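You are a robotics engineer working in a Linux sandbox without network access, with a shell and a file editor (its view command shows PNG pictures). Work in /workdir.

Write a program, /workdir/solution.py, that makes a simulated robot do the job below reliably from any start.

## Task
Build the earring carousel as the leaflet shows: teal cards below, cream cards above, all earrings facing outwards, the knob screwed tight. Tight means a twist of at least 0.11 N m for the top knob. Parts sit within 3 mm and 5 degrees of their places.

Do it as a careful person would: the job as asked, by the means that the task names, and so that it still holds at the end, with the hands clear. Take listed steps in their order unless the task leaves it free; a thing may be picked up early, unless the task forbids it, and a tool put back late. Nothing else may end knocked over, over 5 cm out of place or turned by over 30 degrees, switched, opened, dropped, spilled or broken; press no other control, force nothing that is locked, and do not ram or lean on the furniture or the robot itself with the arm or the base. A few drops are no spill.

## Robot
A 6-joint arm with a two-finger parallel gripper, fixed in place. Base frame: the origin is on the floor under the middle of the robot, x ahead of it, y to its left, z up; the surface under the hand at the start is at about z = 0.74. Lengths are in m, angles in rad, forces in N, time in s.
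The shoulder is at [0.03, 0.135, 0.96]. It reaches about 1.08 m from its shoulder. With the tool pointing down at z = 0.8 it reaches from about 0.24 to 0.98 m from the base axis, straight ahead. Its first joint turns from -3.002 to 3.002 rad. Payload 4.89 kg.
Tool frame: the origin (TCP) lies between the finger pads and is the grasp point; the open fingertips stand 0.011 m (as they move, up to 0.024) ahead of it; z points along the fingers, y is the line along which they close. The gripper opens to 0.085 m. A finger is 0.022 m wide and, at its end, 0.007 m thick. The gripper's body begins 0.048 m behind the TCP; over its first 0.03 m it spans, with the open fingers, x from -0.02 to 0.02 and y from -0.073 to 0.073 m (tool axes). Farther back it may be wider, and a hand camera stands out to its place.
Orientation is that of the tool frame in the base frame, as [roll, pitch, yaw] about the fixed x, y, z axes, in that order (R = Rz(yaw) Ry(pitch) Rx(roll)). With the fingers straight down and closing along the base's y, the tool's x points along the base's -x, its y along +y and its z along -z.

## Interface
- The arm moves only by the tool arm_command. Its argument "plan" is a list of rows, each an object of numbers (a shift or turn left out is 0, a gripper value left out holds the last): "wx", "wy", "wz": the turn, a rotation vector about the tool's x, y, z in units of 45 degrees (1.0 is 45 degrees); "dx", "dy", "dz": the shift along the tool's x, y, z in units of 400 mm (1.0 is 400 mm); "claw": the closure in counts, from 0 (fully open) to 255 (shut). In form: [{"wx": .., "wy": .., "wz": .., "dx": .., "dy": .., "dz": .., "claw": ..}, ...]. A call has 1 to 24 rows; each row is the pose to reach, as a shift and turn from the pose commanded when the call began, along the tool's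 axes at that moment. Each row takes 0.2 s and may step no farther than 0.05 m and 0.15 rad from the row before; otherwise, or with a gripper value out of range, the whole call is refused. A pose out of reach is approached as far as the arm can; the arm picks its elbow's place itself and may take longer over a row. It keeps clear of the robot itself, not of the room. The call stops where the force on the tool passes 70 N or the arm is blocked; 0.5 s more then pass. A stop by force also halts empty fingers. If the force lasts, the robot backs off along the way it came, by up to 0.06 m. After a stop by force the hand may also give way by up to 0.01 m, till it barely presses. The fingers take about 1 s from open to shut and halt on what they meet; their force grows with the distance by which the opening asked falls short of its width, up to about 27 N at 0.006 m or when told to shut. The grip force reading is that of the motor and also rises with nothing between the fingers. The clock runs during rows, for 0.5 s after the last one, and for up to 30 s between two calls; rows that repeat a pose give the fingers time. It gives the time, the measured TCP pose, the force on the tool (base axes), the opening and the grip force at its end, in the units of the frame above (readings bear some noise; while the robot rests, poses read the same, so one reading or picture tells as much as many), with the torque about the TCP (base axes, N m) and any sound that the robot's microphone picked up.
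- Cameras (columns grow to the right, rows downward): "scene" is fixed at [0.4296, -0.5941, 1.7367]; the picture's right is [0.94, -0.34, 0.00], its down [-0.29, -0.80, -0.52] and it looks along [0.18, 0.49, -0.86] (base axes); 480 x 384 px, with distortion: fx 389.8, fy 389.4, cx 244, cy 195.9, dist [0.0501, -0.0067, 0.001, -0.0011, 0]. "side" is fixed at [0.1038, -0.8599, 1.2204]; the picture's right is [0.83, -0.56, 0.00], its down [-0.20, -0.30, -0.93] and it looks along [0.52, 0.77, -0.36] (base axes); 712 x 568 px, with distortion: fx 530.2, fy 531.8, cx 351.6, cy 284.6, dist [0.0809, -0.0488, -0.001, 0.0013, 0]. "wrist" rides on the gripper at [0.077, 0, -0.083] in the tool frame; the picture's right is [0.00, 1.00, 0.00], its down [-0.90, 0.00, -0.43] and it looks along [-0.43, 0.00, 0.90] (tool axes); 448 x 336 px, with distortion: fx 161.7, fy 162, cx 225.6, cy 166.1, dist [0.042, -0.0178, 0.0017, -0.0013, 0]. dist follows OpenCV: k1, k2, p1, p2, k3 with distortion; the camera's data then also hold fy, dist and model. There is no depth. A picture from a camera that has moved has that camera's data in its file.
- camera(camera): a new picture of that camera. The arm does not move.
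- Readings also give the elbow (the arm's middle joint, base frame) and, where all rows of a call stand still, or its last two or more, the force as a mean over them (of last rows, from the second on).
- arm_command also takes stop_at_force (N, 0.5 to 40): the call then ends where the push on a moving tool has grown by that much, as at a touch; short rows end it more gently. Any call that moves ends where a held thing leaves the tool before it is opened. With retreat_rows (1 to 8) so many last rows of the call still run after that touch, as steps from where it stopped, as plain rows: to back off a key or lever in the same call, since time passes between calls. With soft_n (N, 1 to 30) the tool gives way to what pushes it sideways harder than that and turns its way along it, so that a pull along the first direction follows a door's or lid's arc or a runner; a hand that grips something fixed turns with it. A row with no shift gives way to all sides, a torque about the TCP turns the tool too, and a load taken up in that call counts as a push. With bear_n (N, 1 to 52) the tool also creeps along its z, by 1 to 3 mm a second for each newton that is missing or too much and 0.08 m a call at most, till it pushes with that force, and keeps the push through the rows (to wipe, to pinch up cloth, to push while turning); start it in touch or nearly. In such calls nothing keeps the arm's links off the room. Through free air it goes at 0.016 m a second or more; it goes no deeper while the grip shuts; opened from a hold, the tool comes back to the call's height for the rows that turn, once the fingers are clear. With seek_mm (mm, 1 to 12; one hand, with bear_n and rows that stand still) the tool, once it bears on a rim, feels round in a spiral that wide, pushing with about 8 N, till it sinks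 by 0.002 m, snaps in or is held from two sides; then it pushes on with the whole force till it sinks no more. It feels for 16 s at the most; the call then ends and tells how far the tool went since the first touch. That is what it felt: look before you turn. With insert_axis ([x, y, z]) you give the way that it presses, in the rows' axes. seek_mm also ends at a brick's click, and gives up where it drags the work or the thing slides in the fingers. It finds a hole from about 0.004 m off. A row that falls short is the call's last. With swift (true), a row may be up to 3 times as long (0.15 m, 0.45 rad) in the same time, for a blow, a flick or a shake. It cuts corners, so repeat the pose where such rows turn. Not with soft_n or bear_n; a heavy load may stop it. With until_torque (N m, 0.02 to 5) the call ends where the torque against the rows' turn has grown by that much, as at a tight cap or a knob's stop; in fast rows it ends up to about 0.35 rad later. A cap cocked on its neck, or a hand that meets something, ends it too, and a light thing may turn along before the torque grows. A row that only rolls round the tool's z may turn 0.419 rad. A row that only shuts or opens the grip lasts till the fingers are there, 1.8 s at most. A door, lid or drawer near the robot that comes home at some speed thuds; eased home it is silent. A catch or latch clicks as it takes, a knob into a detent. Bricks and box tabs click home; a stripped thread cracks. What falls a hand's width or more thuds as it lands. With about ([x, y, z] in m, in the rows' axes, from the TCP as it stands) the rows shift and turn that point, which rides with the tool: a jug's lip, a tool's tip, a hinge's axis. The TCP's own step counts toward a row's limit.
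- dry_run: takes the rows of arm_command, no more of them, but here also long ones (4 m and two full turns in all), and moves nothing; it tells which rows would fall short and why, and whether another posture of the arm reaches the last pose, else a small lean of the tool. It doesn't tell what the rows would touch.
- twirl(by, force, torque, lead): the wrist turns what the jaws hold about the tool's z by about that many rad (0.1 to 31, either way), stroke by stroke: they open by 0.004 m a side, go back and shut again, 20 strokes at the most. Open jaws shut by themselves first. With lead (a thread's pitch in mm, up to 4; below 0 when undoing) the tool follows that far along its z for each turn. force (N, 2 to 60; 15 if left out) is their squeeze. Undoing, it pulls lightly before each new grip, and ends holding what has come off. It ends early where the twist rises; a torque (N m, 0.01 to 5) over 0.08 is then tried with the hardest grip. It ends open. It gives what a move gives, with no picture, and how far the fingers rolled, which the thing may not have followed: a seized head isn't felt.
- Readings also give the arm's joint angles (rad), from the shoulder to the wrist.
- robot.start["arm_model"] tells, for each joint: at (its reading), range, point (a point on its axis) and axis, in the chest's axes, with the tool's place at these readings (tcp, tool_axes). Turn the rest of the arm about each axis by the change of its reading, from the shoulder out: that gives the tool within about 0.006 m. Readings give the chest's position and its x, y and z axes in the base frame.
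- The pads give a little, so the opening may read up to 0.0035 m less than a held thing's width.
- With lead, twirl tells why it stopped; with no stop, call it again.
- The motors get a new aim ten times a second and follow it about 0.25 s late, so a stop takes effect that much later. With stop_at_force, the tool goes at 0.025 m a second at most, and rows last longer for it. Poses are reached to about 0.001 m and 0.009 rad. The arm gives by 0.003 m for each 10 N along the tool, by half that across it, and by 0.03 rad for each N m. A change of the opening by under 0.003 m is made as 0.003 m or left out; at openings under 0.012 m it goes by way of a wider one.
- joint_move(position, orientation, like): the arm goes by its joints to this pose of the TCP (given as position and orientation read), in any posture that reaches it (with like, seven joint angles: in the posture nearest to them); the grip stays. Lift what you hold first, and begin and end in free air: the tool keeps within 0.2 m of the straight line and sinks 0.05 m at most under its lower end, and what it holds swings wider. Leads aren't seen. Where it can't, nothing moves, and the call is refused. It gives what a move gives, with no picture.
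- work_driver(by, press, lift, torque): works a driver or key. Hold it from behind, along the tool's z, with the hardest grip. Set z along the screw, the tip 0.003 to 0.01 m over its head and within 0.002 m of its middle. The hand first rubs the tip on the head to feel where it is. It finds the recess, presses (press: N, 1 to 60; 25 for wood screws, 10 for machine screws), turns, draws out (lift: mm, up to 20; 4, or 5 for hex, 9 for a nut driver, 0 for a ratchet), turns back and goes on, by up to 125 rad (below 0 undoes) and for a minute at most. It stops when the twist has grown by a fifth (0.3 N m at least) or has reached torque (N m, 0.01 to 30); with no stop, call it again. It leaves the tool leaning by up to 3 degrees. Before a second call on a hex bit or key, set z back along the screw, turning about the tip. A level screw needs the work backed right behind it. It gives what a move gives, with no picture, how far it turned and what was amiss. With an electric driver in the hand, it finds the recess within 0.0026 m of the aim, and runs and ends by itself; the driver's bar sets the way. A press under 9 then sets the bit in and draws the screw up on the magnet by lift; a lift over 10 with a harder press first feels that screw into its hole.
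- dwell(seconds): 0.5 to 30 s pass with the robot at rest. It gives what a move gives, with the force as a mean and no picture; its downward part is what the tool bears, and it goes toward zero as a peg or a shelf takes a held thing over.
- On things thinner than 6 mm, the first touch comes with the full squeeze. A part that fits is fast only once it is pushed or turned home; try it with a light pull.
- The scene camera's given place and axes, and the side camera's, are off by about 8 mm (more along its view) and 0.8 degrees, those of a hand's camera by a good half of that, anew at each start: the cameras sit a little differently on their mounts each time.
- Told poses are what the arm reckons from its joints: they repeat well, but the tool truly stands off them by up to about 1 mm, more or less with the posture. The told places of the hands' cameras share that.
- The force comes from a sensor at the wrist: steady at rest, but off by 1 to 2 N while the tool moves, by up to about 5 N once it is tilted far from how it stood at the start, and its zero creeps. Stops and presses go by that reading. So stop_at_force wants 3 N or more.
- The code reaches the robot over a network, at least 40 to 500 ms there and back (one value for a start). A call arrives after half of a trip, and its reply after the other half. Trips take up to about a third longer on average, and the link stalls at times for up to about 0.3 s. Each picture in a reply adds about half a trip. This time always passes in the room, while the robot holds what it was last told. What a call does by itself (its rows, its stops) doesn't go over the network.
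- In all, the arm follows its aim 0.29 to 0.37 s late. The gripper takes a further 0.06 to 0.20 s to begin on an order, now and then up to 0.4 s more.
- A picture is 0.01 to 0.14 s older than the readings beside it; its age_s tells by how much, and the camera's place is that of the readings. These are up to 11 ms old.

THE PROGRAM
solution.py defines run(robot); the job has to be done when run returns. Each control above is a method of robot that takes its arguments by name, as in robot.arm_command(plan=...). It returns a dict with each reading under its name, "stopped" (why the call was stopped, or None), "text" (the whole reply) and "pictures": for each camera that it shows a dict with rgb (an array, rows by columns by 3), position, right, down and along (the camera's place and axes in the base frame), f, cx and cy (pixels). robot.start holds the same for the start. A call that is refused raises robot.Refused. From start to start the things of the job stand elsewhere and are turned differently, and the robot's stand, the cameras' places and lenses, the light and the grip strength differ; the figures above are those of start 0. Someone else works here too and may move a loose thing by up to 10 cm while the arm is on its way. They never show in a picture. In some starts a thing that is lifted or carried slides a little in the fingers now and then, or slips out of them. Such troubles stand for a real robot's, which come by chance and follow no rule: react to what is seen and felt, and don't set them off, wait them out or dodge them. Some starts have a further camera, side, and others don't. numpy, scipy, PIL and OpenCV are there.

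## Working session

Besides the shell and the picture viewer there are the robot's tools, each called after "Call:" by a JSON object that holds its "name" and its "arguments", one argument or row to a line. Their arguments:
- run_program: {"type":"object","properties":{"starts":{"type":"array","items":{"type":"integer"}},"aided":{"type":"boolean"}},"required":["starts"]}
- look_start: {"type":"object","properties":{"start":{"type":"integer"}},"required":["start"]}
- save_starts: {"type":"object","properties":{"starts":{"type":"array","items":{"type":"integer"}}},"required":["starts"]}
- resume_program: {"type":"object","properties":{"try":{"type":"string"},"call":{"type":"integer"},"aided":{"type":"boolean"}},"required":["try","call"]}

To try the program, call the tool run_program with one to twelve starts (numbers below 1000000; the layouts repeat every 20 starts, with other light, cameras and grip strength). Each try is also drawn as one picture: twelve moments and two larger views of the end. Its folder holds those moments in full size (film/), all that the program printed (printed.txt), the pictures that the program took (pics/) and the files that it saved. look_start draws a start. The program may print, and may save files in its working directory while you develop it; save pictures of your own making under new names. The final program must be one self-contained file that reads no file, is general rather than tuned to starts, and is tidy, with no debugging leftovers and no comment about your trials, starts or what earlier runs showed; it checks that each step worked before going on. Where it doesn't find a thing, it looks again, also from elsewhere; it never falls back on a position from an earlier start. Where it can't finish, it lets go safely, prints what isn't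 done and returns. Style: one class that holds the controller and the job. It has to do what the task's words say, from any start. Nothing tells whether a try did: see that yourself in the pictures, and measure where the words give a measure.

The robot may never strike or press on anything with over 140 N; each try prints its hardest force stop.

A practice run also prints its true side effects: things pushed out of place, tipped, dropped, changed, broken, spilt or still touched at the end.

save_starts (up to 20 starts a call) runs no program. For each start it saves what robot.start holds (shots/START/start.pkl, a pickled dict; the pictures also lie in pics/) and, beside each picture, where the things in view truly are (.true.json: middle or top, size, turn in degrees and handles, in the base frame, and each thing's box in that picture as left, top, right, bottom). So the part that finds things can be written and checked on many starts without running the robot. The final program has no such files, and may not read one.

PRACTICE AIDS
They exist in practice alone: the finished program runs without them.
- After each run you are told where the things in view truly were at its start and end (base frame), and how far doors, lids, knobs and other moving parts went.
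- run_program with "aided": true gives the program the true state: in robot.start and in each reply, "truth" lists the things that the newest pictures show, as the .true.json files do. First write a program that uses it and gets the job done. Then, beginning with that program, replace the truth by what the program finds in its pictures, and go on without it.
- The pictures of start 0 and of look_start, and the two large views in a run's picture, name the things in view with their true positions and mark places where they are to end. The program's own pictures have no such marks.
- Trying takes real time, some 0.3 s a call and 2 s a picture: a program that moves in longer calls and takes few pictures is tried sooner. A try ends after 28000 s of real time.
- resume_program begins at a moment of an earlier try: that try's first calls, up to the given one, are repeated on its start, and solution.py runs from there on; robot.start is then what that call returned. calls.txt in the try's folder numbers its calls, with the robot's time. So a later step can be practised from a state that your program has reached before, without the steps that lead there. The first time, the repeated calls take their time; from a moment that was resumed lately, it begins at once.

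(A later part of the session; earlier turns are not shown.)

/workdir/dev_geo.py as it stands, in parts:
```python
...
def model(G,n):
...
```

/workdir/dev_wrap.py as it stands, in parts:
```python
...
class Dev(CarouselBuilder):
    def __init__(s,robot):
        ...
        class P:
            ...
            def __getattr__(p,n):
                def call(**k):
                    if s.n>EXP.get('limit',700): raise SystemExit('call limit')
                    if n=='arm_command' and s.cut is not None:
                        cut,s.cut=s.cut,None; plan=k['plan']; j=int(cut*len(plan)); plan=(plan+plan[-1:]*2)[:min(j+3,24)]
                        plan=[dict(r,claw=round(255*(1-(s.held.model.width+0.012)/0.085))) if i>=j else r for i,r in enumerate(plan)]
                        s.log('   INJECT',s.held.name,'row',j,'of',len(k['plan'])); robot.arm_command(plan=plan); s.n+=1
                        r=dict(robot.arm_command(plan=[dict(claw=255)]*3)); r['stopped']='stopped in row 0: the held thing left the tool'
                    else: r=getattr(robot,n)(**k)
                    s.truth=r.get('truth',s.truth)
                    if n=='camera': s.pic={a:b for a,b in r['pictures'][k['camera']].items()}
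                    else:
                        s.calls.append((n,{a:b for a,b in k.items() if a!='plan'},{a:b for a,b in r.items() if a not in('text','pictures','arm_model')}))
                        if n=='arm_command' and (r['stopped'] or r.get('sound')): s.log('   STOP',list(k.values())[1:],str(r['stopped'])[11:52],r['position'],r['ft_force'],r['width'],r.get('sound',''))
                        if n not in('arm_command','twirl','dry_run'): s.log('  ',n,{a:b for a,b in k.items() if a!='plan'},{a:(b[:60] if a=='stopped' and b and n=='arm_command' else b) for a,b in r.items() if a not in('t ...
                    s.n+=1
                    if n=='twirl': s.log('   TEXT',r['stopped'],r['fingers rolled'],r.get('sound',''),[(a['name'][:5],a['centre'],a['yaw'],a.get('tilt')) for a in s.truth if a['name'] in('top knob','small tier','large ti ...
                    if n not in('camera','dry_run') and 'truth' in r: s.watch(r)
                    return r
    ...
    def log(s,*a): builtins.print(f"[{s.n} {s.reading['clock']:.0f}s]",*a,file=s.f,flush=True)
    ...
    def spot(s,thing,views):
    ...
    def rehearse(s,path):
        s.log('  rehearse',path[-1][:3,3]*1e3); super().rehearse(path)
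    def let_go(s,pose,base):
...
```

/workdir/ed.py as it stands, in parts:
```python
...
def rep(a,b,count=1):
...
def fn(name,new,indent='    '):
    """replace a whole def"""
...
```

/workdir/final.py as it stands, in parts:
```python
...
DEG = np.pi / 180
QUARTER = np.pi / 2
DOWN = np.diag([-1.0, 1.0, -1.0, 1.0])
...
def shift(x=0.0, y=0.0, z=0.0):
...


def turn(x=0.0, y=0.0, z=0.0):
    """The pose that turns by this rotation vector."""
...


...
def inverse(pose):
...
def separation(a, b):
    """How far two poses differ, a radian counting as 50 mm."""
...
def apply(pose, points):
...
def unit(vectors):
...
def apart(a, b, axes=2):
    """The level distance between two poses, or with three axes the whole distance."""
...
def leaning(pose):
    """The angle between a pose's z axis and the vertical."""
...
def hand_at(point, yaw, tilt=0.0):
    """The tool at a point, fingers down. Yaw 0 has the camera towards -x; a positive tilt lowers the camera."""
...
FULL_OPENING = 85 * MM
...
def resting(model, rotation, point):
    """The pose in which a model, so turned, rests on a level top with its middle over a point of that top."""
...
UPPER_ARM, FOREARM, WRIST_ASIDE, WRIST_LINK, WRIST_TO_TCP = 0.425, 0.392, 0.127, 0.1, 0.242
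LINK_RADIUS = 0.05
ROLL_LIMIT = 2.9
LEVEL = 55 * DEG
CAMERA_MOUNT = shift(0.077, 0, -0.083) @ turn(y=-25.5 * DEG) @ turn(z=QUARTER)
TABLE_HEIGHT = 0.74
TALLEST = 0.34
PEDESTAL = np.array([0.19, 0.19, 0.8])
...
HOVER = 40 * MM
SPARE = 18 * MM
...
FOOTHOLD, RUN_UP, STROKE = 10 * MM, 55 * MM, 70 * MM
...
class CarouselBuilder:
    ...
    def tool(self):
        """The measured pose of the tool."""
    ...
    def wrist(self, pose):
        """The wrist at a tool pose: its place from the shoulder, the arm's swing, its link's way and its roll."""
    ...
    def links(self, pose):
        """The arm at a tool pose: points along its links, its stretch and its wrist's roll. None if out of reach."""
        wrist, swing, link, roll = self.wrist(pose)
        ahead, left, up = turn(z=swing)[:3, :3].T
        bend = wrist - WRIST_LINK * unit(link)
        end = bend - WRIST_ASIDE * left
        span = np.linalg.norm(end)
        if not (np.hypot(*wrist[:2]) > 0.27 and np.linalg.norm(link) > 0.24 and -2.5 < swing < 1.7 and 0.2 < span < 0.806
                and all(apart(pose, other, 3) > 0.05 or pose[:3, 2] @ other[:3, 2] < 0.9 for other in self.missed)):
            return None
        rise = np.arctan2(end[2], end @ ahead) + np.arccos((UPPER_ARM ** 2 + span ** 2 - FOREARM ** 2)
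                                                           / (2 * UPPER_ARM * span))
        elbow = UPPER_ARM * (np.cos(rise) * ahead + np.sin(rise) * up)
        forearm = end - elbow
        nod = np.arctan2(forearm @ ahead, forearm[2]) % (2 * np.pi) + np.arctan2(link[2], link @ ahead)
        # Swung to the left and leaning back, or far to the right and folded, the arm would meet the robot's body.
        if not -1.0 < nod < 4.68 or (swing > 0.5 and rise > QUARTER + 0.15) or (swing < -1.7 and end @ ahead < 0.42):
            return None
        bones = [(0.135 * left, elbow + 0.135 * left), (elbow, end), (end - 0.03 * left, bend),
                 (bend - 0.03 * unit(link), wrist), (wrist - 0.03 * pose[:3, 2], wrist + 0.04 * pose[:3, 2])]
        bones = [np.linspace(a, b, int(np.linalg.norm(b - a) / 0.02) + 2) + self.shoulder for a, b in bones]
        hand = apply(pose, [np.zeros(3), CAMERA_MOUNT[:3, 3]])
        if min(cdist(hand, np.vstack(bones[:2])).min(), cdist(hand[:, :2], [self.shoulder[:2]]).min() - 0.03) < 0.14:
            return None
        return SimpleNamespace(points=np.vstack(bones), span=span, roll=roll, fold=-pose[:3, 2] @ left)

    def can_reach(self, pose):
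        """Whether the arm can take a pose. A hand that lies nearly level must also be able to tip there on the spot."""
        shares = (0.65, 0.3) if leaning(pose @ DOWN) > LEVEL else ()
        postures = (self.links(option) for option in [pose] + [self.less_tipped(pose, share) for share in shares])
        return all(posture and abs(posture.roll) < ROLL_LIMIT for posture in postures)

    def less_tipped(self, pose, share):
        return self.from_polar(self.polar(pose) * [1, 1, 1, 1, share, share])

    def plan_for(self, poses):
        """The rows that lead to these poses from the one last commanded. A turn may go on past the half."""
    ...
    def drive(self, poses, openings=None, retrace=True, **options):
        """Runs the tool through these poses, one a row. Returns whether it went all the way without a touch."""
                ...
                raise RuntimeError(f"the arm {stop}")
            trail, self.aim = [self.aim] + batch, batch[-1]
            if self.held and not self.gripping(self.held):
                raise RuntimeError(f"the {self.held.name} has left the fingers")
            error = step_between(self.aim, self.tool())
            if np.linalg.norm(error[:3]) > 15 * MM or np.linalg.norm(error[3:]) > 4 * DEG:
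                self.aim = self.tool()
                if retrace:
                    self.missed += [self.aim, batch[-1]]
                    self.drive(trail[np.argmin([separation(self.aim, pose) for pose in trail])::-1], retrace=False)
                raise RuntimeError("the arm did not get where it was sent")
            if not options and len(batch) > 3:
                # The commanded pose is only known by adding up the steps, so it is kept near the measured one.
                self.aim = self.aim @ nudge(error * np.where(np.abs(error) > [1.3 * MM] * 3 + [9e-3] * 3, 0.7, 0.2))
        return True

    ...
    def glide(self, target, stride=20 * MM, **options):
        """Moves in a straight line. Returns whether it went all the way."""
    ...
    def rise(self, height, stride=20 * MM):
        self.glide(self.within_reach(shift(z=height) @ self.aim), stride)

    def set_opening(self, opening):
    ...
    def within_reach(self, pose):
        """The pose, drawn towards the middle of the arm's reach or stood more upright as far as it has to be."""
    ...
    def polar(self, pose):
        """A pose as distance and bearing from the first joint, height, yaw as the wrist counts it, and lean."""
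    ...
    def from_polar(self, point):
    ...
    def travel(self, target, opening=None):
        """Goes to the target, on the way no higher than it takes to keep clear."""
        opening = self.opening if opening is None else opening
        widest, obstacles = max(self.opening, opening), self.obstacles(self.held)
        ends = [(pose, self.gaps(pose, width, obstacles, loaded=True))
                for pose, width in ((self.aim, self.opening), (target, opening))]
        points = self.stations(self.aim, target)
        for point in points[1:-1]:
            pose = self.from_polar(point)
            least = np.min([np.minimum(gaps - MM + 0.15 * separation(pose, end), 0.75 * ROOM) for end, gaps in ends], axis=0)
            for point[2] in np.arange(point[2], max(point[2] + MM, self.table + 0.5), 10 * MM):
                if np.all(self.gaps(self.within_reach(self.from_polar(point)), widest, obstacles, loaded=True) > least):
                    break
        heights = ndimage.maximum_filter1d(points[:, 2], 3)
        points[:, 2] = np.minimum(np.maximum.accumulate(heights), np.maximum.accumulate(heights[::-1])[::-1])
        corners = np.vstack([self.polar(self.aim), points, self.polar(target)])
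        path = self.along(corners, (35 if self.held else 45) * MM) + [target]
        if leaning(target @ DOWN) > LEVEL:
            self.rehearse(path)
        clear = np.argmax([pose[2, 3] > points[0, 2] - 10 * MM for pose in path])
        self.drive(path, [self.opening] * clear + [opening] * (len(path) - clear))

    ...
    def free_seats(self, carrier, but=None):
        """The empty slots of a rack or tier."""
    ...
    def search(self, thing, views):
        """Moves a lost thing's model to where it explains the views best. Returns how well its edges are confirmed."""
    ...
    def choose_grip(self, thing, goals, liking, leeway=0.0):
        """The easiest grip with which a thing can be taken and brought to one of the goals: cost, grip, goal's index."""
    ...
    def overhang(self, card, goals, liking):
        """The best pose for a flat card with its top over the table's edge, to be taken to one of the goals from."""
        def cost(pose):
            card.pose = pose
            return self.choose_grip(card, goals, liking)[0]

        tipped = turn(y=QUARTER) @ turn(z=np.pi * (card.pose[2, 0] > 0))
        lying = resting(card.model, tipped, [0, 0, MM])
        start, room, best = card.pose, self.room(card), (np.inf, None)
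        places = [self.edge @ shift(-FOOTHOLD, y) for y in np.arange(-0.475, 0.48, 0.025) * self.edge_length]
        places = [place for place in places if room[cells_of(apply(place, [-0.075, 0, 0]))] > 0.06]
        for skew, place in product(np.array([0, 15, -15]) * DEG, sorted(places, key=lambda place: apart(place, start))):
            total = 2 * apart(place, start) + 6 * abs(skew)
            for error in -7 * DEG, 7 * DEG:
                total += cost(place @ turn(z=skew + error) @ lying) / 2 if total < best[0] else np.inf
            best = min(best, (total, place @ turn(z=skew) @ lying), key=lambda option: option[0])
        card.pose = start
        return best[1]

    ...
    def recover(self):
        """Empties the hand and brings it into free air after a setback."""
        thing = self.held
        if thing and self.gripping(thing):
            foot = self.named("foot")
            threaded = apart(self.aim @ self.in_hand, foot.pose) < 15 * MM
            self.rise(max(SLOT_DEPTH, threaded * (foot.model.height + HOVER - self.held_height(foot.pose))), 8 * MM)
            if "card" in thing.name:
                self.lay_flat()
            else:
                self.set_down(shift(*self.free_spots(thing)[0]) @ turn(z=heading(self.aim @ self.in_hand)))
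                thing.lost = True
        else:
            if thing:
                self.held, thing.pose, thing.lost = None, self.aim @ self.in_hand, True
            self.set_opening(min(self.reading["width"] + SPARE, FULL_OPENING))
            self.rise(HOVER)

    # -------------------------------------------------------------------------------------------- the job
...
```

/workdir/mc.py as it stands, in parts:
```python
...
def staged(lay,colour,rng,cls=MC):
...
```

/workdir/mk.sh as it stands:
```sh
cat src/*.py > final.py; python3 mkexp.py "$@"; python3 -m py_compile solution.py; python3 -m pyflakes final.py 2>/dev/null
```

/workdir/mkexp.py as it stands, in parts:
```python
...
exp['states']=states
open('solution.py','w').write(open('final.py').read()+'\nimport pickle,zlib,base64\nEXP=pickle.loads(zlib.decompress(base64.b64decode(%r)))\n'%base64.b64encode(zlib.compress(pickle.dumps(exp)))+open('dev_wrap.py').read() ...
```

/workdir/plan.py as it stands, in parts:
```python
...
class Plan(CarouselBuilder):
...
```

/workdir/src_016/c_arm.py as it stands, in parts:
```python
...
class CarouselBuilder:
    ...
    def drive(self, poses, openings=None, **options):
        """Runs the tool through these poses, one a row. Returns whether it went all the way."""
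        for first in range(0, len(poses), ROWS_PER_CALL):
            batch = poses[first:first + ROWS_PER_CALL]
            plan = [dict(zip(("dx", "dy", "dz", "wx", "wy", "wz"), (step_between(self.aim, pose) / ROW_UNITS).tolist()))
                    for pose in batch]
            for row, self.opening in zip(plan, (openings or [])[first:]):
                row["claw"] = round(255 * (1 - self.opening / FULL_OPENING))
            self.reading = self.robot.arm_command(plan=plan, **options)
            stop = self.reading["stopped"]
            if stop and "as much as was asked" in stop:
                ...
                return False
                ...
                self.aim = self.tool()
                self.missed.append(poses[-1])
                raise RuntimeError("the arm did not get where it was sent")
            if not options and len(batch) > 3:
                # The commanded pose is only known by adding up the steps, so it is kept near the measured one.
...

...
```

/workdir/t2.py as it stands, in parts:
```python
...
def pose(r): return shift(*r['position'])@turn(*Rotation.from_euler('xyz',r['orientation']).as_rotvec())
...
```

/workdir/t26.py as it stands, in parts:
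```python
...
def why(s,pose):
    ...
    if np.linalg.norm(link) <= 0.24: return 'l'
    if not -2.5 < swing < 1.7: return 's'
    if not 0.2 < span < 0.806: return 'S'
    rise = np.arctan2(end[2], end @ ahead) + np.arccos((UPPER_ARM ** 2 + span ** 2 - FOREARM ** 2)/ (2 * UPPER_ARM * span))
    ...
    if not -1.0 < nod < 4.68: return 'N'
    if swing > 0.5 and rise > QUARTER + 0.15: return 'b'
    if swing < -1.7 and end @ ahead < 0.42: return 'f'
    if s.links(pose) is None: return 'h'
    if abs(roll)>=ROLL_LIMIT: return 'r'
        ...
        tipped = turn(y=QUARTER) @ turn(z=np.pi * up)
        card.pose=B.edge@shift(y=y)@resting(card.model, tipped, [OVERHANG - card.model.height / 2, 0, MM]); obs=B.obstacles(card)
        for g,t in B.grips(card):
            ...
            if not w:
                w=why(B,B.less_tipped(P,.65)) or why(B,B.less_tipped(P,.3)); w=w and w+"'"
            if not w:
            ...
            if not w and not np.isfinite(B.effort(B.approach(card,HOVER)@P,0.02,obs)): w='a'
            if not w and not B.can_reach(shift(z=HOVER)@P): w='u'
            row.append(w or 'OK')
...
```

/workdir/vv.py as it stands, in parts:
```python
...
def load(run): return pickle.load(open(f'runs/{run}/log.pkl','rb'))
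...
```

```bash
cd /workdir; cat > x1.txt <<'E'
import re
R=B.robot; B.aim=B.tool(); B.things=[]; out=[]
for side in -1,1:
  for tilt in 0,35,-35:
    for z in 0.77,0.87,0.97,1.1,1.2:
      row=[]
      for r in 0.36,0.44,0.52,0.6,0.68,0.76,0.84,0.9:
        bs=side*np.r_[0.2,0.5,np.arange(0.8,2.95,0.1)]; P=[hand_at([0.06+r*np.cos(b),r*np.sin(b),z],b,tilt*DEG) for b in bs]
        if not B.links(P[0]): row.append('   -  '); continue
        try: d=R.dry_run(plan=B.plan_for(P))
        except Exception as e: row.append(' err  '); continue
        f=d.get('would fall short'); m=f and re.search(r'row (\d+): ([^;]*)',f)
        if m:
            k=int(m[1])-1; row.append('%5.2f%s'%(B.wrist(P[k])[1],'b' if 'body' in m[2] else m[2][4])); out.append((P[k-1],P[k],m[2]))
        else: row.append('  ok  ')
      B.log(side,tilt,z,' '.join(row))
pickle.dump(out,open('lim.pkl','wb'))
E
sh mk.sh "dict(code=open('x1.txt').read(),limit=400)"
```

```text
(no output)
```

Call:
{"name": "run_program", "arguments": {
  "starts": [47,39],
  "aided": true
}}

```text
start 47: the program ran to its end; ended at 9 s after 178 calls; force stops 0; side effects: none; picture: runs/048_start47/film.png
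truly, at the start (base frame, m): carousel foot middle [0.448, -0.451, 0.842], turned -22.0 degrees; bearing ring middle [0.634, -0.566, 0.745], turned -15.0 degrees; spacer tube middle [0.526, -0.125, 0.767], turned 50.0 degrees; large tier middle [0.599, -0.327, 0.76], turned 135.0 degrees; earring card middle [0.909, -0.282, 0.782], turned -137.0 degrees; earring card middle [0.759, -0.42, 0.782], turned -137.0 degrees; earring card middle [0.375, -0.733, 0.782], turned -136.0 degrees; earring card middle [0.326, -0.78, 0.782], turned -136.0 degrees; small tier middle [0.242, -0.567, 0.775], turned -41.0 degrees; earring card middle [0.859, -0.328, 0.782], turned -137.0 degrees; earring card middle [0.709, -0.466, 0.782], turned -137.0 degrees; earring card middle [0.424, -0.685, 0.782], turned -136.0 degrees; earring card middle [0.229, -0.875, 0.782], turned -136.0 degrees; top knob middle [0.234, -0.961, 0.749], turned -102.0 degrees
truly, at the end (base frame, m): carousel foot middle [0.448, -0.451, 0.842], turned -22.0 degrees; bearing ring middle [0.634, -0.566, 0.745], turned -15.0 degrees; spacer tube middle [0.526, -0.125, 0.767], turned 50.0 degrees; large tier middle [0.599, -0.327, 0.76], turned 135.0 degrees; earring card middle [0.909, -0.282, 0.782], turned -137.0 degrees; earring card middle [0.759, -0.42, 0.782], turned -137.0 degrees; earring card middle [0.375, -0.733, 0.782], turned -136.0 degrees; earring card middle [0.326, -0.78, 0.782], turned -136.0 degrees; small tier middle [0.242, -0.567, 0.775], turned -41.0 degrees; earring card middle [0.859, -0.328, 0.782], turned -137.0 degrees; earring card middle [0.709, -0.466, 0.782], turned -137.0 degrees; earring card middle [0.424, -0.685, 0.782], turned -136.0 degrees; earring card middle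 [0.229, -0.875, 0.782], turned -136.0 degrees; top knob middle [0.234, -0.961, 0.749], turned -102.0 degrees

start 39: the program ran to its end; ended at 22 s after 178 calls; force stops 0; side effects: none; picture: runs/048_start39/film.png
truly, at the start (base frame, m): carousel foot middle [0.567, -0.231, 0.842], turned -90.0 degrees; bearing ring middle [0.813, -0.145, 0.745], turned -112.0 degrees; spacer tube middle [0.631, 0.183, 0.767], turned -129.0 degrees; large tier middle [0.498, 0.018, 0.76], turned -176.0 degrees; earring card middle [0.742, 0.18, 0.782], turned -91.0 degrees; earring card middle [0.739, -0.024, 0.782], turned -91.0 degrees; earring card middle [0.746, -0.342, 0.782], turned -77.0 degrees; earring card middle [0.761, -0.408, 0.782], turned -77.0 degrees; small tier middle [0.568, -0.459, 0.775], turned -176.0 degrees; earring card middle [0.741, 0.112, 0.782], turned -91.0 degrees; earring card middle [0.739, -0.092, 0.782], turned -91.0 degrees; earring card middle [0.73, -0.276, 0.782], turned -77.0 degrees; earring card middle [0.793, -0.54, 0.782], turned -77.0 degrees; top knob middle [0.605, -0.357, 0.749], turned 72.0 degrees; card rack middle [0.763, -0.408, 0.751], turned -77.0 degrees
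truly, at the end (base frame, m): carousel foot middle [0.567, -0.231, 0.842], turned -90.0 degrees; bearing ring middle [0.813, -0.145, 0.745], turned -112.0 degrees; spacer tube middle [0.631, 0.183, 0.767], turned -129.0 degrees; large tier middle [0.498, 0.018, 0.76], turned -176.0 degrees; earring card middle [0.742, 0.18, 0.782], turned -91.0 degrees; earring card middle [0.739, -0.024, 0.782], turned -91.0 degrees; earring card middle [0.746, -0.342, 0.782], turned -77.0 degrees; earring card middle [0.761, -0.408, 0.782], turned -77.0 degrees; small tier middle [0.568, -0.459, 0.775], turned -176.0 degrees; earring card middle [0.741, 0.112, 0.782], turned -91.0 degrees; earring card middle [0.739, -0.092, 0.782], turned -91.0 degrees; earring card middle [0.73, -0.276, 0.782], turned -77.0 degrees; earring card middle [0.793, -0.54, 0.782], turned -77.0 degrees; top knob middle [0.605, -0.357, 0.749], turned 72.0 degrees; card rack middle [0.763, -0.408, 0.751], turned -77.0 degrees
```

```bash
cd /workdir; cut -d']' -f2 runs/048_start47/log.txt; diff <(cut -d']' -f2 runs/048_start47/log.txt) <(cut -d']' -f2 runs/048_start39/log.txt); cat > t33.py <<'E'
exec(open('t26.py').read().split("for lay in map")[0])
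B=Plan(0)
def joints(s,pose):
    wrist, swing, link, roll = s.wrist(pose)
    ahead, left, up = turn(z=swing)[:3, :3].T
    bend = wrist - WRIST_LINK * unit(link); end = bend - WRIST_ASIDE * left; span = np.linalg.norm(end)
    rise = np.arctan2(end[2], end @ ahead) + np.arccos(min(1,(UPPER_ARM ** 2 + span ** 2 - FOREARM ** 2)/ (2 * UPPER_ARM * span)))
    return swing,QUARTER-rise,span
if sys.argv[0]=='t33.py':
  import matplotlib; matplotlib.use('Agg'); import matplotlib.pyplot as plt
  for a,b,w in pickle.load(open('runs/048_start47/lim.pkl','rb')):
    A,C=joints(B,a),joints(B,b); plt.plot([A[0],C[0]],[A[1],C[1]],'r-' if 'body' in w else 'b-'); plt.plot(C[0],C[1],'k.' if B.links(b) else 'g.')
  plt.grid(); plt.savefig('v/a.png',dpi=130)
E
python3 t33.py
```

```text
 -1 0 0.77 -1.86b -1.99b -1.95b -2.01b -2.09b -2.37b -2.65b -2.64b
 -1 0 0.87 -1.86b -1.99b -2.05b -1.91b -1.99b -2.07b -2.65b -2.64b
 -1 0 0.97 -1.86b -1.99b -2.05b -1.91b -1.99b -2.07b -2.65b    -  
 -1 0 1.1 -1.86b -1.99b -2.05b -2.01b -1.99b -2.07b    -      -  
 -1 0 1.2 -1.86b -1.99b -2.05b -2.01b -1.99b    -      -      -  
 -1 35 0.77    -      -   -1.94b -2.08b -2.14b -2.31b -2.68b -2.67b
 -1 35 0.87    -      -   -1.94b -1.98b -1.94b -2.01b -2.18b -2.67b
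 -1 35 0.97    -   -1.94b -1.94b -2.08b -1.94b -2.01b -2.08b -2.17b
 -1 35 1.1    -   -1.94b -1.84b -2.08b -2.04b -1.91b -1.98b -2.07b
 -1 35 1.2    -   -1.94b -1.84b -2.08b -2.04b -1.91b -1.98b -2.07b
 -1 -35 0.77 -1.96b -2.02b -2.09b -2.27b -2.66b    -      -      -  
 -1 -35 0.87 -2.06b -1.92b -1.99b -2.07b -2.66b    -      -      -  
 -1 -35 0.97 -2.06b -1.92b -1.99b -2.07b -2.66b    -      -      -  
 -1 -35 1.1 -2.06b -2.02b -1.99b -2.07b    -      -      -      -  
 -1 -35 1.2 -1.96b -2.02b -1.99b    -      -      -      -      -  
 1 0 0.77  2.24b  2.31b  2.25b  2.29b  2.21b  2.23b  2.25b  2.16b
 1 0 0.87  1.74b  2.21b  2.25b  2.29b  2.21b  2.23b  2.25b  2.16b
 1 0 0.97  0.84b  1.91b  2.25b  2.29b  2.21b  2.23b  2.25b    -  
 1 0 1.1  0.64b  1.61b  2.15b  2.29b  2.21b  2.23b    -      -  
 1 0 1.2  0.74b  1.71b  2.15b  2.29b  2.21b    -      -      -  
 1 35 0.77    -      -    2.26b  2.22b  2.26b  2.19b  2.22b  2.23b
 1 35 0.87    -      -    2.26b  2.22b  2.26b  2.19b  2.22b  2.23b
 1 35 0.97    -    1.36b  2.06b  2.22b  2.26b  2.29b  2.22b  2.23b
 1 35 1.1    -    0.66b  1.46b  2.02b  2.26b  2.29b  2.22b  2.23b
 1 35 1.2    -    0.66b  0.96b  1.92b  2.26b  2.29b  2.22b  2.23b
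 1 -35 0.77  2.24b  2.28b  2.21b  2.23b  2.24b    -      -      -  
 1 -35 0.87  2.24b  2.28b  2.21b  2.23b  2.24b    -      -      -  
 1 -35 0.97  2.24b  2.28b  2.21b  2.23b  2.24b    -      -      -  
 1 -35 1.1  2.14b  2.28b  2.21b  2.23b    -      -      -      -  
 1 -35 1.2  2.14b  2.28b  2.21b    -      -      -      -      -  
 real 56 cpu 2 pics 0
5c5
<  -1 0 1.2 -1.86b -1.99b -2.05b -2.01b -1.99b    -      -      -  
---
>  -1 0 1.2 -1.86b -1.79b -2.05b -2.01b -1.99b    -      -      -  
15c15
<  -1 -35 1.2 -1.96b -2.02b -1.99b    -      -      -      -      -  
---
>  -1 -35 1.2 -2.06b -2.02b -1.99b    -      -      -      -      -  
24,25c24,25
<  1 35 1.1    -    0.66b  1.46b  2.02b  2.26b  2.29b  2.22b  2.23b
<  1 35 1.2    -    0.66b  0.96b  1.92b  2.26b  2.29b  2.22b  2.23b
---
>  1 35 1.1    -    0.67b  1.46b  2.02b  2.26b  2.29b  2.22b  2.23b
>  1 35 1.2    -    0.67b  0.96b  1.92b  2.26b  2.29b  2.22b  2.23b
31c31
<  real 56 cpu 2 pics 0
---
>  real 59 cpu 2 pics 0Traceback (most recent call last):
  File "/workdir/t33.py", line 10, in <module>
    import matplotlib; matplotlib.use('Agg'); import matplotlib.pyplot as plt
    ^^^^^^^^^^^^^^^^^
ModuleNotFoundError: No module named 'matplotlib'
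```

```bash
cd /workdir; python3 - <<'E'
s=open('t33.py').read().split("if sys.argv[0]=='t33.py'")[0]
s+='''if sys.argv[0]=='t33.py':
  rows=[]
  for a,b,w in pickle.load(open('runs/048_start47/lim.pkl','rb'))+pickle.load(open('runs/048_start39/lim.pkl','rb')):
    A,C=joints(B,a),joints(B,b); rows.append((round(C[1],2),round(A[0],2),round(C[0],2)))
  for side in -1,1:
    R=np.array([r for r in rows if r[2]*side>0])
    for lo in np.arange(-0.5,1.5,0.1):
        m=R[(R[:,0]>=lo)&(R[:,0]<lo+0.1)]
        if len(m): print(side,'lift %.1f'%lo,'n',len(m),'last ok (farthest) %.2f'%(side*np.max(side*m[:,1])),'first bad (nearest) %.2f'%(side*np.min(side*m[:,2])))
'''
open('t33.py','w').write(s)
E
python3 t33.py
```

```text
-1 lift -0.5 n 4 last ok (farthest) -1.83 first bad (nearest) -1.93
-1 lift -0.4 n 4 last ok (farthest) -1.76 first bad (nearest) -1.86
-1 lift -0.3 n 8 last ok (farthest) -1.83 first bad (nearest) -1.84
-1 lift -0.2 n 6 last ok (farthest) -1.89 first bad (nearest) -1.79
-1 lift -0.1 n 8 last ok (farthest) -1.98 first bad (nearest) -1.94
-1 lift -0.0 n 10 last ok (farthest) -1.96 first bad (nearest) -1.96
-1 lift 0.1 n 10 last ok (farthest) -1.98 first bad (nearest) -2.04
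-1 lift 0.2 n 18 last ok (farthest) -1.96 first bad (nearest) -1.86
-1 lift 0.3 n 12 last ok (farthest) -1.89 first bad (nearest) -1.91
-1 lift 0.4 n 20 last ok (farthest) -1.89 first bad (nearest) -1.91
-1 lift 0.5 n 16 last ok (farthest) -1.92 first bad (nearest) -1.94
-1 lift 0.6 n 18 last ok (farthest) -1.99 first bad (nearest) -1.94
-1 lift 0.7 n 14 last ok (farthest) -2.08 first bad (nearest) -2.07
-1 lift 0.8 n 8 last ok (farthest) -2.27 first bad (nearest) -2.17
-1 lift 0.9 n 12 last ok (farthest) -2.58 first bad (nearest) -2.65
-1 lift 1.0 n 6 last ok (farthest) -2.57 first bad (nearest) -2.65
-1 lift 1.2 n 4 last ok (farthest) -2.54 first bad (nearest) -2.64
1 lift -0.5 n 4 last ok (farthest) 0.56 first bad (nearest) 0.66
1 lift -0.4 n 4 last ok (farthest) 0.64 first bad (nearest) 0.64
1 lift -0.3 n 8 last ok (farthest) 1.36 first bad (nearest) 0.84
1 lift -0.2 n 6 last ok (farthest) 1.64 first bad (nearest) 1.61
1 lift -0.1 n 8 last ok (farthest) 1.96 first bad (nearest) 1.91
1 lift -0.0 n 10 last ok (farthest) 2.11 first bad (nearest) 2.14
1 lift 0.1 n 10 last ok (farthest) 2.16 first bad (nearest) 2.22
1 lift 0.2 n 18 last ok (farthest) 2.19 first bad (nearest) 2.24
1 lift 0.3 n 12 last ok (farthest) 2.21 first bad (nearest) 2.26
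1 lift 0.4 n 20 last ok (farthest) 2.19 first bad (nearest) 2.21
1 lift 0.5 n 16 last ok (farthest) 2.19 first bad (nearest) 2.21
1 lift 0.6 n 18 last ok (farthest) 2.16 first bad (nearest) 2.19
1 lift 0.7 n 14 last ok (farthest) 2.16 first bad (nearest) 2.21
1 lift 0.8 n 8 last ok (farthest) 2.13 first bad (nearest) 2.19
1 lift 0.9 n 12 last ok (farthest) 2.15 first bad (nearest) 2.22
1 lift 1.0 n 6 last ok (farthest) 2.15 first bad (nearest) 2.23
1 lift 1.2 n 4 last ok (farthest) 2.06 first bad (nearest) 2.16
```

```bash
cd /workdir; cat > e.py <<'E'
exec(open('ed.py').read())
rep('''        if not (np.hypot(*wrist[:2]) > 0.27 and np.linalg.norm(link) > 0.24 and -2.5 < swing < 1.7 and 0.2 < span < 0.806
                and all(apart(pose, other, 3) > 0.05 or pose[:3, 2] @ other[:3, 2] < 0.9 for other in self.missed)):
            return None''','''        if not (np.hypot(*wrist[:2]) > 0.27 and np.linalg.norm(link) > 0.24 and 0.2 < span < 0.806):
            return None''')
rep('''        # Swung to the left and leaning back, or far to the right and folded, the arm would meet the robot's body.
        if not -1.0 < nod < 4.68 or (swing > 0.5 and rise > QUARTER + 0.15) or (swing < -1.7 and end @ ahead < 0.42):
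            return None''','''        if not (-1.0 < nod < 4.68 and np.interp(rise, *SWING_RIGHT) < swing < np.interp(rise, *SWING_LEFT)):
            return None''')
rep('''ROLL_LIMIT = 2.9
''','''ROLL_LIMIT = 2.9
# The higher the upper arm rises, the less it can swing before it meets the robot's body: rises, and their limits.
SWING_RIGHT = (0.64, 0.77, 1.02), (-2.5, -2.05, -1.75)
SWING_LEFT = (1.7, 1.8), (1.7, 0.5)
''')
fn('can_reach','''def can_reach(self, pose):
    """Whether the arm can take a pose. A hand that lies nearly level must also be able to tip there on the spot."""
    if any(apart(pose, other, 3) < 0.05 and pose[:3, 2] @ other[:3, 2] > 0.9 for other in self.missed):
        return False
    shares = (1, 0.85, 0.7, 0.5, 0.3) if leaning(pose @ DOWN) > LEVEL else (1,)
    postures = (self.links(self.less_tipped(pose, share)) for share in shares)
    return all(posture and abs(posture.roll) < ROLL_LIMIT for posture in postures)
''')
fn('less_tipped','''def less_tipped(self, pose, share):
    return self.from_polar(self.polar(pose) * [1, 1, 1, 1, share, share]) if share < 1 else pose
''')
rep('''                    self.missed += [self.aim, batch[-1]]
                    self.drive(trail[np.argmin([separation(self.aim, pose) for pose in trail])::-1], retrace=False)''','''                    self.missed.append(poses[-1])
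                    reached = np.argmin([separation(self.aim, pose) for pose in trail[1:]])
                    self.drive(trail[reached::-1], retrace=False)''')
rep('''        self.glide(self.within_reach(shift(z=height) @ self.aim), stride)''','''        self.glide(shift(z=height) @ self.aim, stride)''')
rep('''        if leaning(target @ DOWN) > LEVEL:
            self.rehearse(path)
''','''        self.rehearse(path)
''')
rep('''            self.set_opening(min(self.reading["width"] + SPARE, FULL_OPENING))
            self.rise(HOVER)''','''            self.set_opening(min(self.reading["width"] + SPARE, FULL_OPENING))
            if self.can_reach(shift(z=HOVER) @ self.aim):
                self.rise(HOVER)''')
E
python3 e.py
python3 - <<'E'
s=open('dev_wrap.py').read()
s=s.replace("s.log('  rehearse',path[-1][:3,3]*1e3); super().rehearse(path)","""try: super().rehearse(path)
        except RuntimeError: s.log('  REHEARSE',path[-1][:3,3]*1e3,path[-1][:3,2],s.calls[-1][2].get('would fall short')); pickle.dump(path,open('path%d.pkl'%s.n,'wb')); raise""")
s=s.replace("if n=='arm_command' and (r['stopped'] or r.get('sound')):","if n=='arm_command' and 'out of reach' in r['text']: s.log('   SHORT',r['text'].split('out of reach')[1][:160],r['joint angles'])\n                        if n=='arm_command' and (r['stopped'] or r.get('sound')):")
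open('dev_wrap.py','w').write(s)
s=open('t26.py').read()
s=s.replace("    if not -2.5 < swing < 1.7: return 's'\n","").replace("    if swing > 0.5 and rise > QUARTER + 0.15: return 'b'\n    if swing < -1.7 and end @ ahead < 0.42: return 'f'\n","    if not np.interp(rise, *SWING_RIGHT) < swing < np.interp(rise, *SWING_LEFT): return 's'\n").replace("OVERHANG - card.model.height / 2","-FOOTHOLD")
open('t26.py','w').write(s)
E
cat > t34.py <<'E'
exec(open('mc.py').read().split("if __name__=='__main__' and sys.argv[0]=='mc.py'")[0])
for lay in eval(sys.argv[1]):
  out=[]
  for colour in 'teal','cream':
   for up in 1,-1:
    B,card,T=staged(lay,colour,np.random.default_rng(lay)); card.base=None; t0=time.time()
    card.pose=resting(card.model,turn(y=up*QUARTER),[*(B.edge@shift(-0.15,0))[:2,3],B.table])
    g=B.overhang(card,[T.pose@s for s in B.free_seats(T,card)],abs)
    if g is None: out.append('NONE'); continue
    e=inverse(B.edge)@g; card.pose=g; c,grip,i=B.choose_grip(card,[T.pose@s for s in B.free_seats(T,card)],abs); P=g@grip
    out.append('y%.2f sk%3.0f c%.1f sw%.2f t%.0f'%(apply(e,card.model.centre)[1],np.arctan2(*e[1::-1,2])/DEG,c,B.wrist(P)[1],time.time()-t0))
  print(lay,B.edge[:2,3],' | '.join(out),flush=True)
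E
(timeout 560 python3 t34.py "range(0,20,2)" > p_a.txt 2>&1 &) ; timeout 560 python3 t34.py "range(1,20,2)" > p_b.txt 2>&1; sleep 15; cat p_a.txt p_b.txt | sort -n
```

```text
0 [ 0.22 -0.05] y0.52 sk -0 c1.9 sw-1.82 t6 | y0.52 sk -0 c1.9 sw-1.82 t6 | y0.58 sk -0 c2.5 sw-1.90 t6 | y0.58 sk -0 c2.5 sw-1.90 t6
1 [ 0.22 -0.2 ] y0.36 sk -0 c1.9 sw-1.83 t6 | y0.36 sk -0 c1.8 sw-1.83 t5 | y0.45 sk -0 c2.4 sw-1.89 t7 | y0.45 sk -0 c2.4 sw-1.89 t7
2 [ 0.32 -0.15] y0.26 sk -0 c1.9 sw-1.72 t7 | y0.26 sk -0 c1.8 sw-1.72 t6 | y0.39 sk -0 c2.4 sw-1.80 t9 | y0.39 sk -0 c2.4 sw-1.80 t9
3 [ 0.22 -0.05] y0.52 sk  0 c2.1 sw-1.82 t7 | y0.52 sk  0 c2.1 sw-1.82 t6 | y0.58 sk  0 c2.4 sw-1.90 t6 | y0.58 sk  0 c2.4 sw-1.90 t6
4 [ 0.27 -0.15] y0.36 sk -0 c1.9 sw-1.78 t6 | y0.36 sk -0 c1.8 sw-1.78 t6 | y0.45 sk -0 c2.4 sw-1.85 t7 | y0.45 sk -0 c2.4 sw-1.85 t7
5 [ 0.37 -0.05] y0.26 sk -0 c2.1 sw-1.65 t9 | y0.26 sk -0 c2.0 sw-1.65 t7 | y0.42 sk -0 c2.4 sw-1.73 t8 | y0.42 sk -0 c2.4 sw-1.73 t8
6 [ 0.22 -0.2 ] y0.36 sk  0 c1.8 sw-1.83 t6 | y0.36 sk  0 c1.8 sw-1.83 t5 | y0.45 sk  0 c2.4 sw-1.90 t7 | y0.45 sk  0 c2.4 sw-1.90 t6
7 [ 0.23 -0.23] y-0.58 sk-15 c4.4 sw0.48 t3 | y-0.58 sk-15 c4.5 sw0.48 t3 | y-0.58 sk-15 c5.6 sw0.48 t3 | y-0.58 sk-15 c5.6 sw0.48 t3
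8 [ 0.32 -0.15] y0.26 sk  0 c1.8 sw-1.72 t6 | y0.26 sk  0 c1.8 sw-1.72 t5 | y0.39 sk  0 c2.4 sw-1.80 t9 | y0.39 sk  0 c2.4 sw-1.80 t9
9 [ 0.27 -0.05] y0.45 sk -0 c2.1 sw-1.78 t7 | y0.45 sk -0 c2.1 sw-1.78 t6 | y0.55 sk -0 c2.6 sw-1.85 t6 | y0.55 sk -0 c2.6 sw-1.85 t6
10 [0.22 0.2 ] y-0.23 sk-15 c2.7 sw1.39 t7 | y-0.23 sk-15 c2.7 sw1.39 t7 | y-0.23 sk-15 c3.9 sw1.39 t7 | y-0.23 sk-15 c3.9 sw1.39 t6
11 [ 0.22 -0.05] y0.52 sk  0 c1.9 sw-1.83 t5 | y0.58 sk  0 c2.8 sw-1.85 t5 | y0.58 sk  0 c2.6 sw-1.91 t5 | y0.58 sk  0 c2.7 sw-1.95 t5
12 [ 0.27 -0.  ] y0.55 sk  0 c2.4 sw-1.81 t4 | y0.52 sk  0 c2.1 sw-1.77 t4 | y0.58 sk  0 c2.6 sw-1.86 t4 | y0.58 sk  0 c2.8 sw-1.90 t5
13 [ 0.32 -0.15] y0.26 sk -0 c1.9 sw-1.72 t6 | y0.26 sk -0 c1.8 sw-1.72 t6 | y0.39 sk -0 c2.4 sw-1.80 t9 | y0.39 sk -0 c2.4 sw-1.80 t9
14 [ 0.27 -0.2 ] y0.29 sk -0 c1.9 sw-1.78 t6 | y0.29 sk -0 c1.8 sw-1.78 t5 | y0.39 sk -0 c2.4 sw-1.85 t8 | y0.39 sk -0 c2.4 sw-1.85 t7
15 [ 0.27 -0.05] y0.45 sk  0 c2.1 sw-1.78 t6 | y0.45 sk  0 c2.1 sw-1.78 t6 | y0.55 sk  0 c2.4 sw-1.85 t6 | y0.55 sk  0 c2.4 sw-1.85 t6
16 [ 0.32 -0.05] y0.36 sk -0 c2.1 sw-1.72 t6 | y0.36 sk -0 c2.1 sw-1.72 t6 | y0.49 sk -0 c2.4 sw-1.80 t6 | y0.49 sk -0 c2.4 sw-1.80 t6
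17 [ 0.27 -0.05] y0.45 sk -0 c2.1 sw-1.78 t7 | y0.45 sk -0 c2.1 sw-1.78 t5 | y0.55 sk -0 c2.7 sw-1.85 t5 | y0.55 sk -0 c2.7 sw-1.85 t5
19 [ 0.22 -0.2 ] y0.36 sk -0 c1.9 sw-1.83 t5 | y0.36 sk -0 c2.0 sw-1.83 t5 | y0.45 sk -0 c2.5 sw-1.90 t5 | y0.45 sk -0 c2.6 sw-1.90 t5
```

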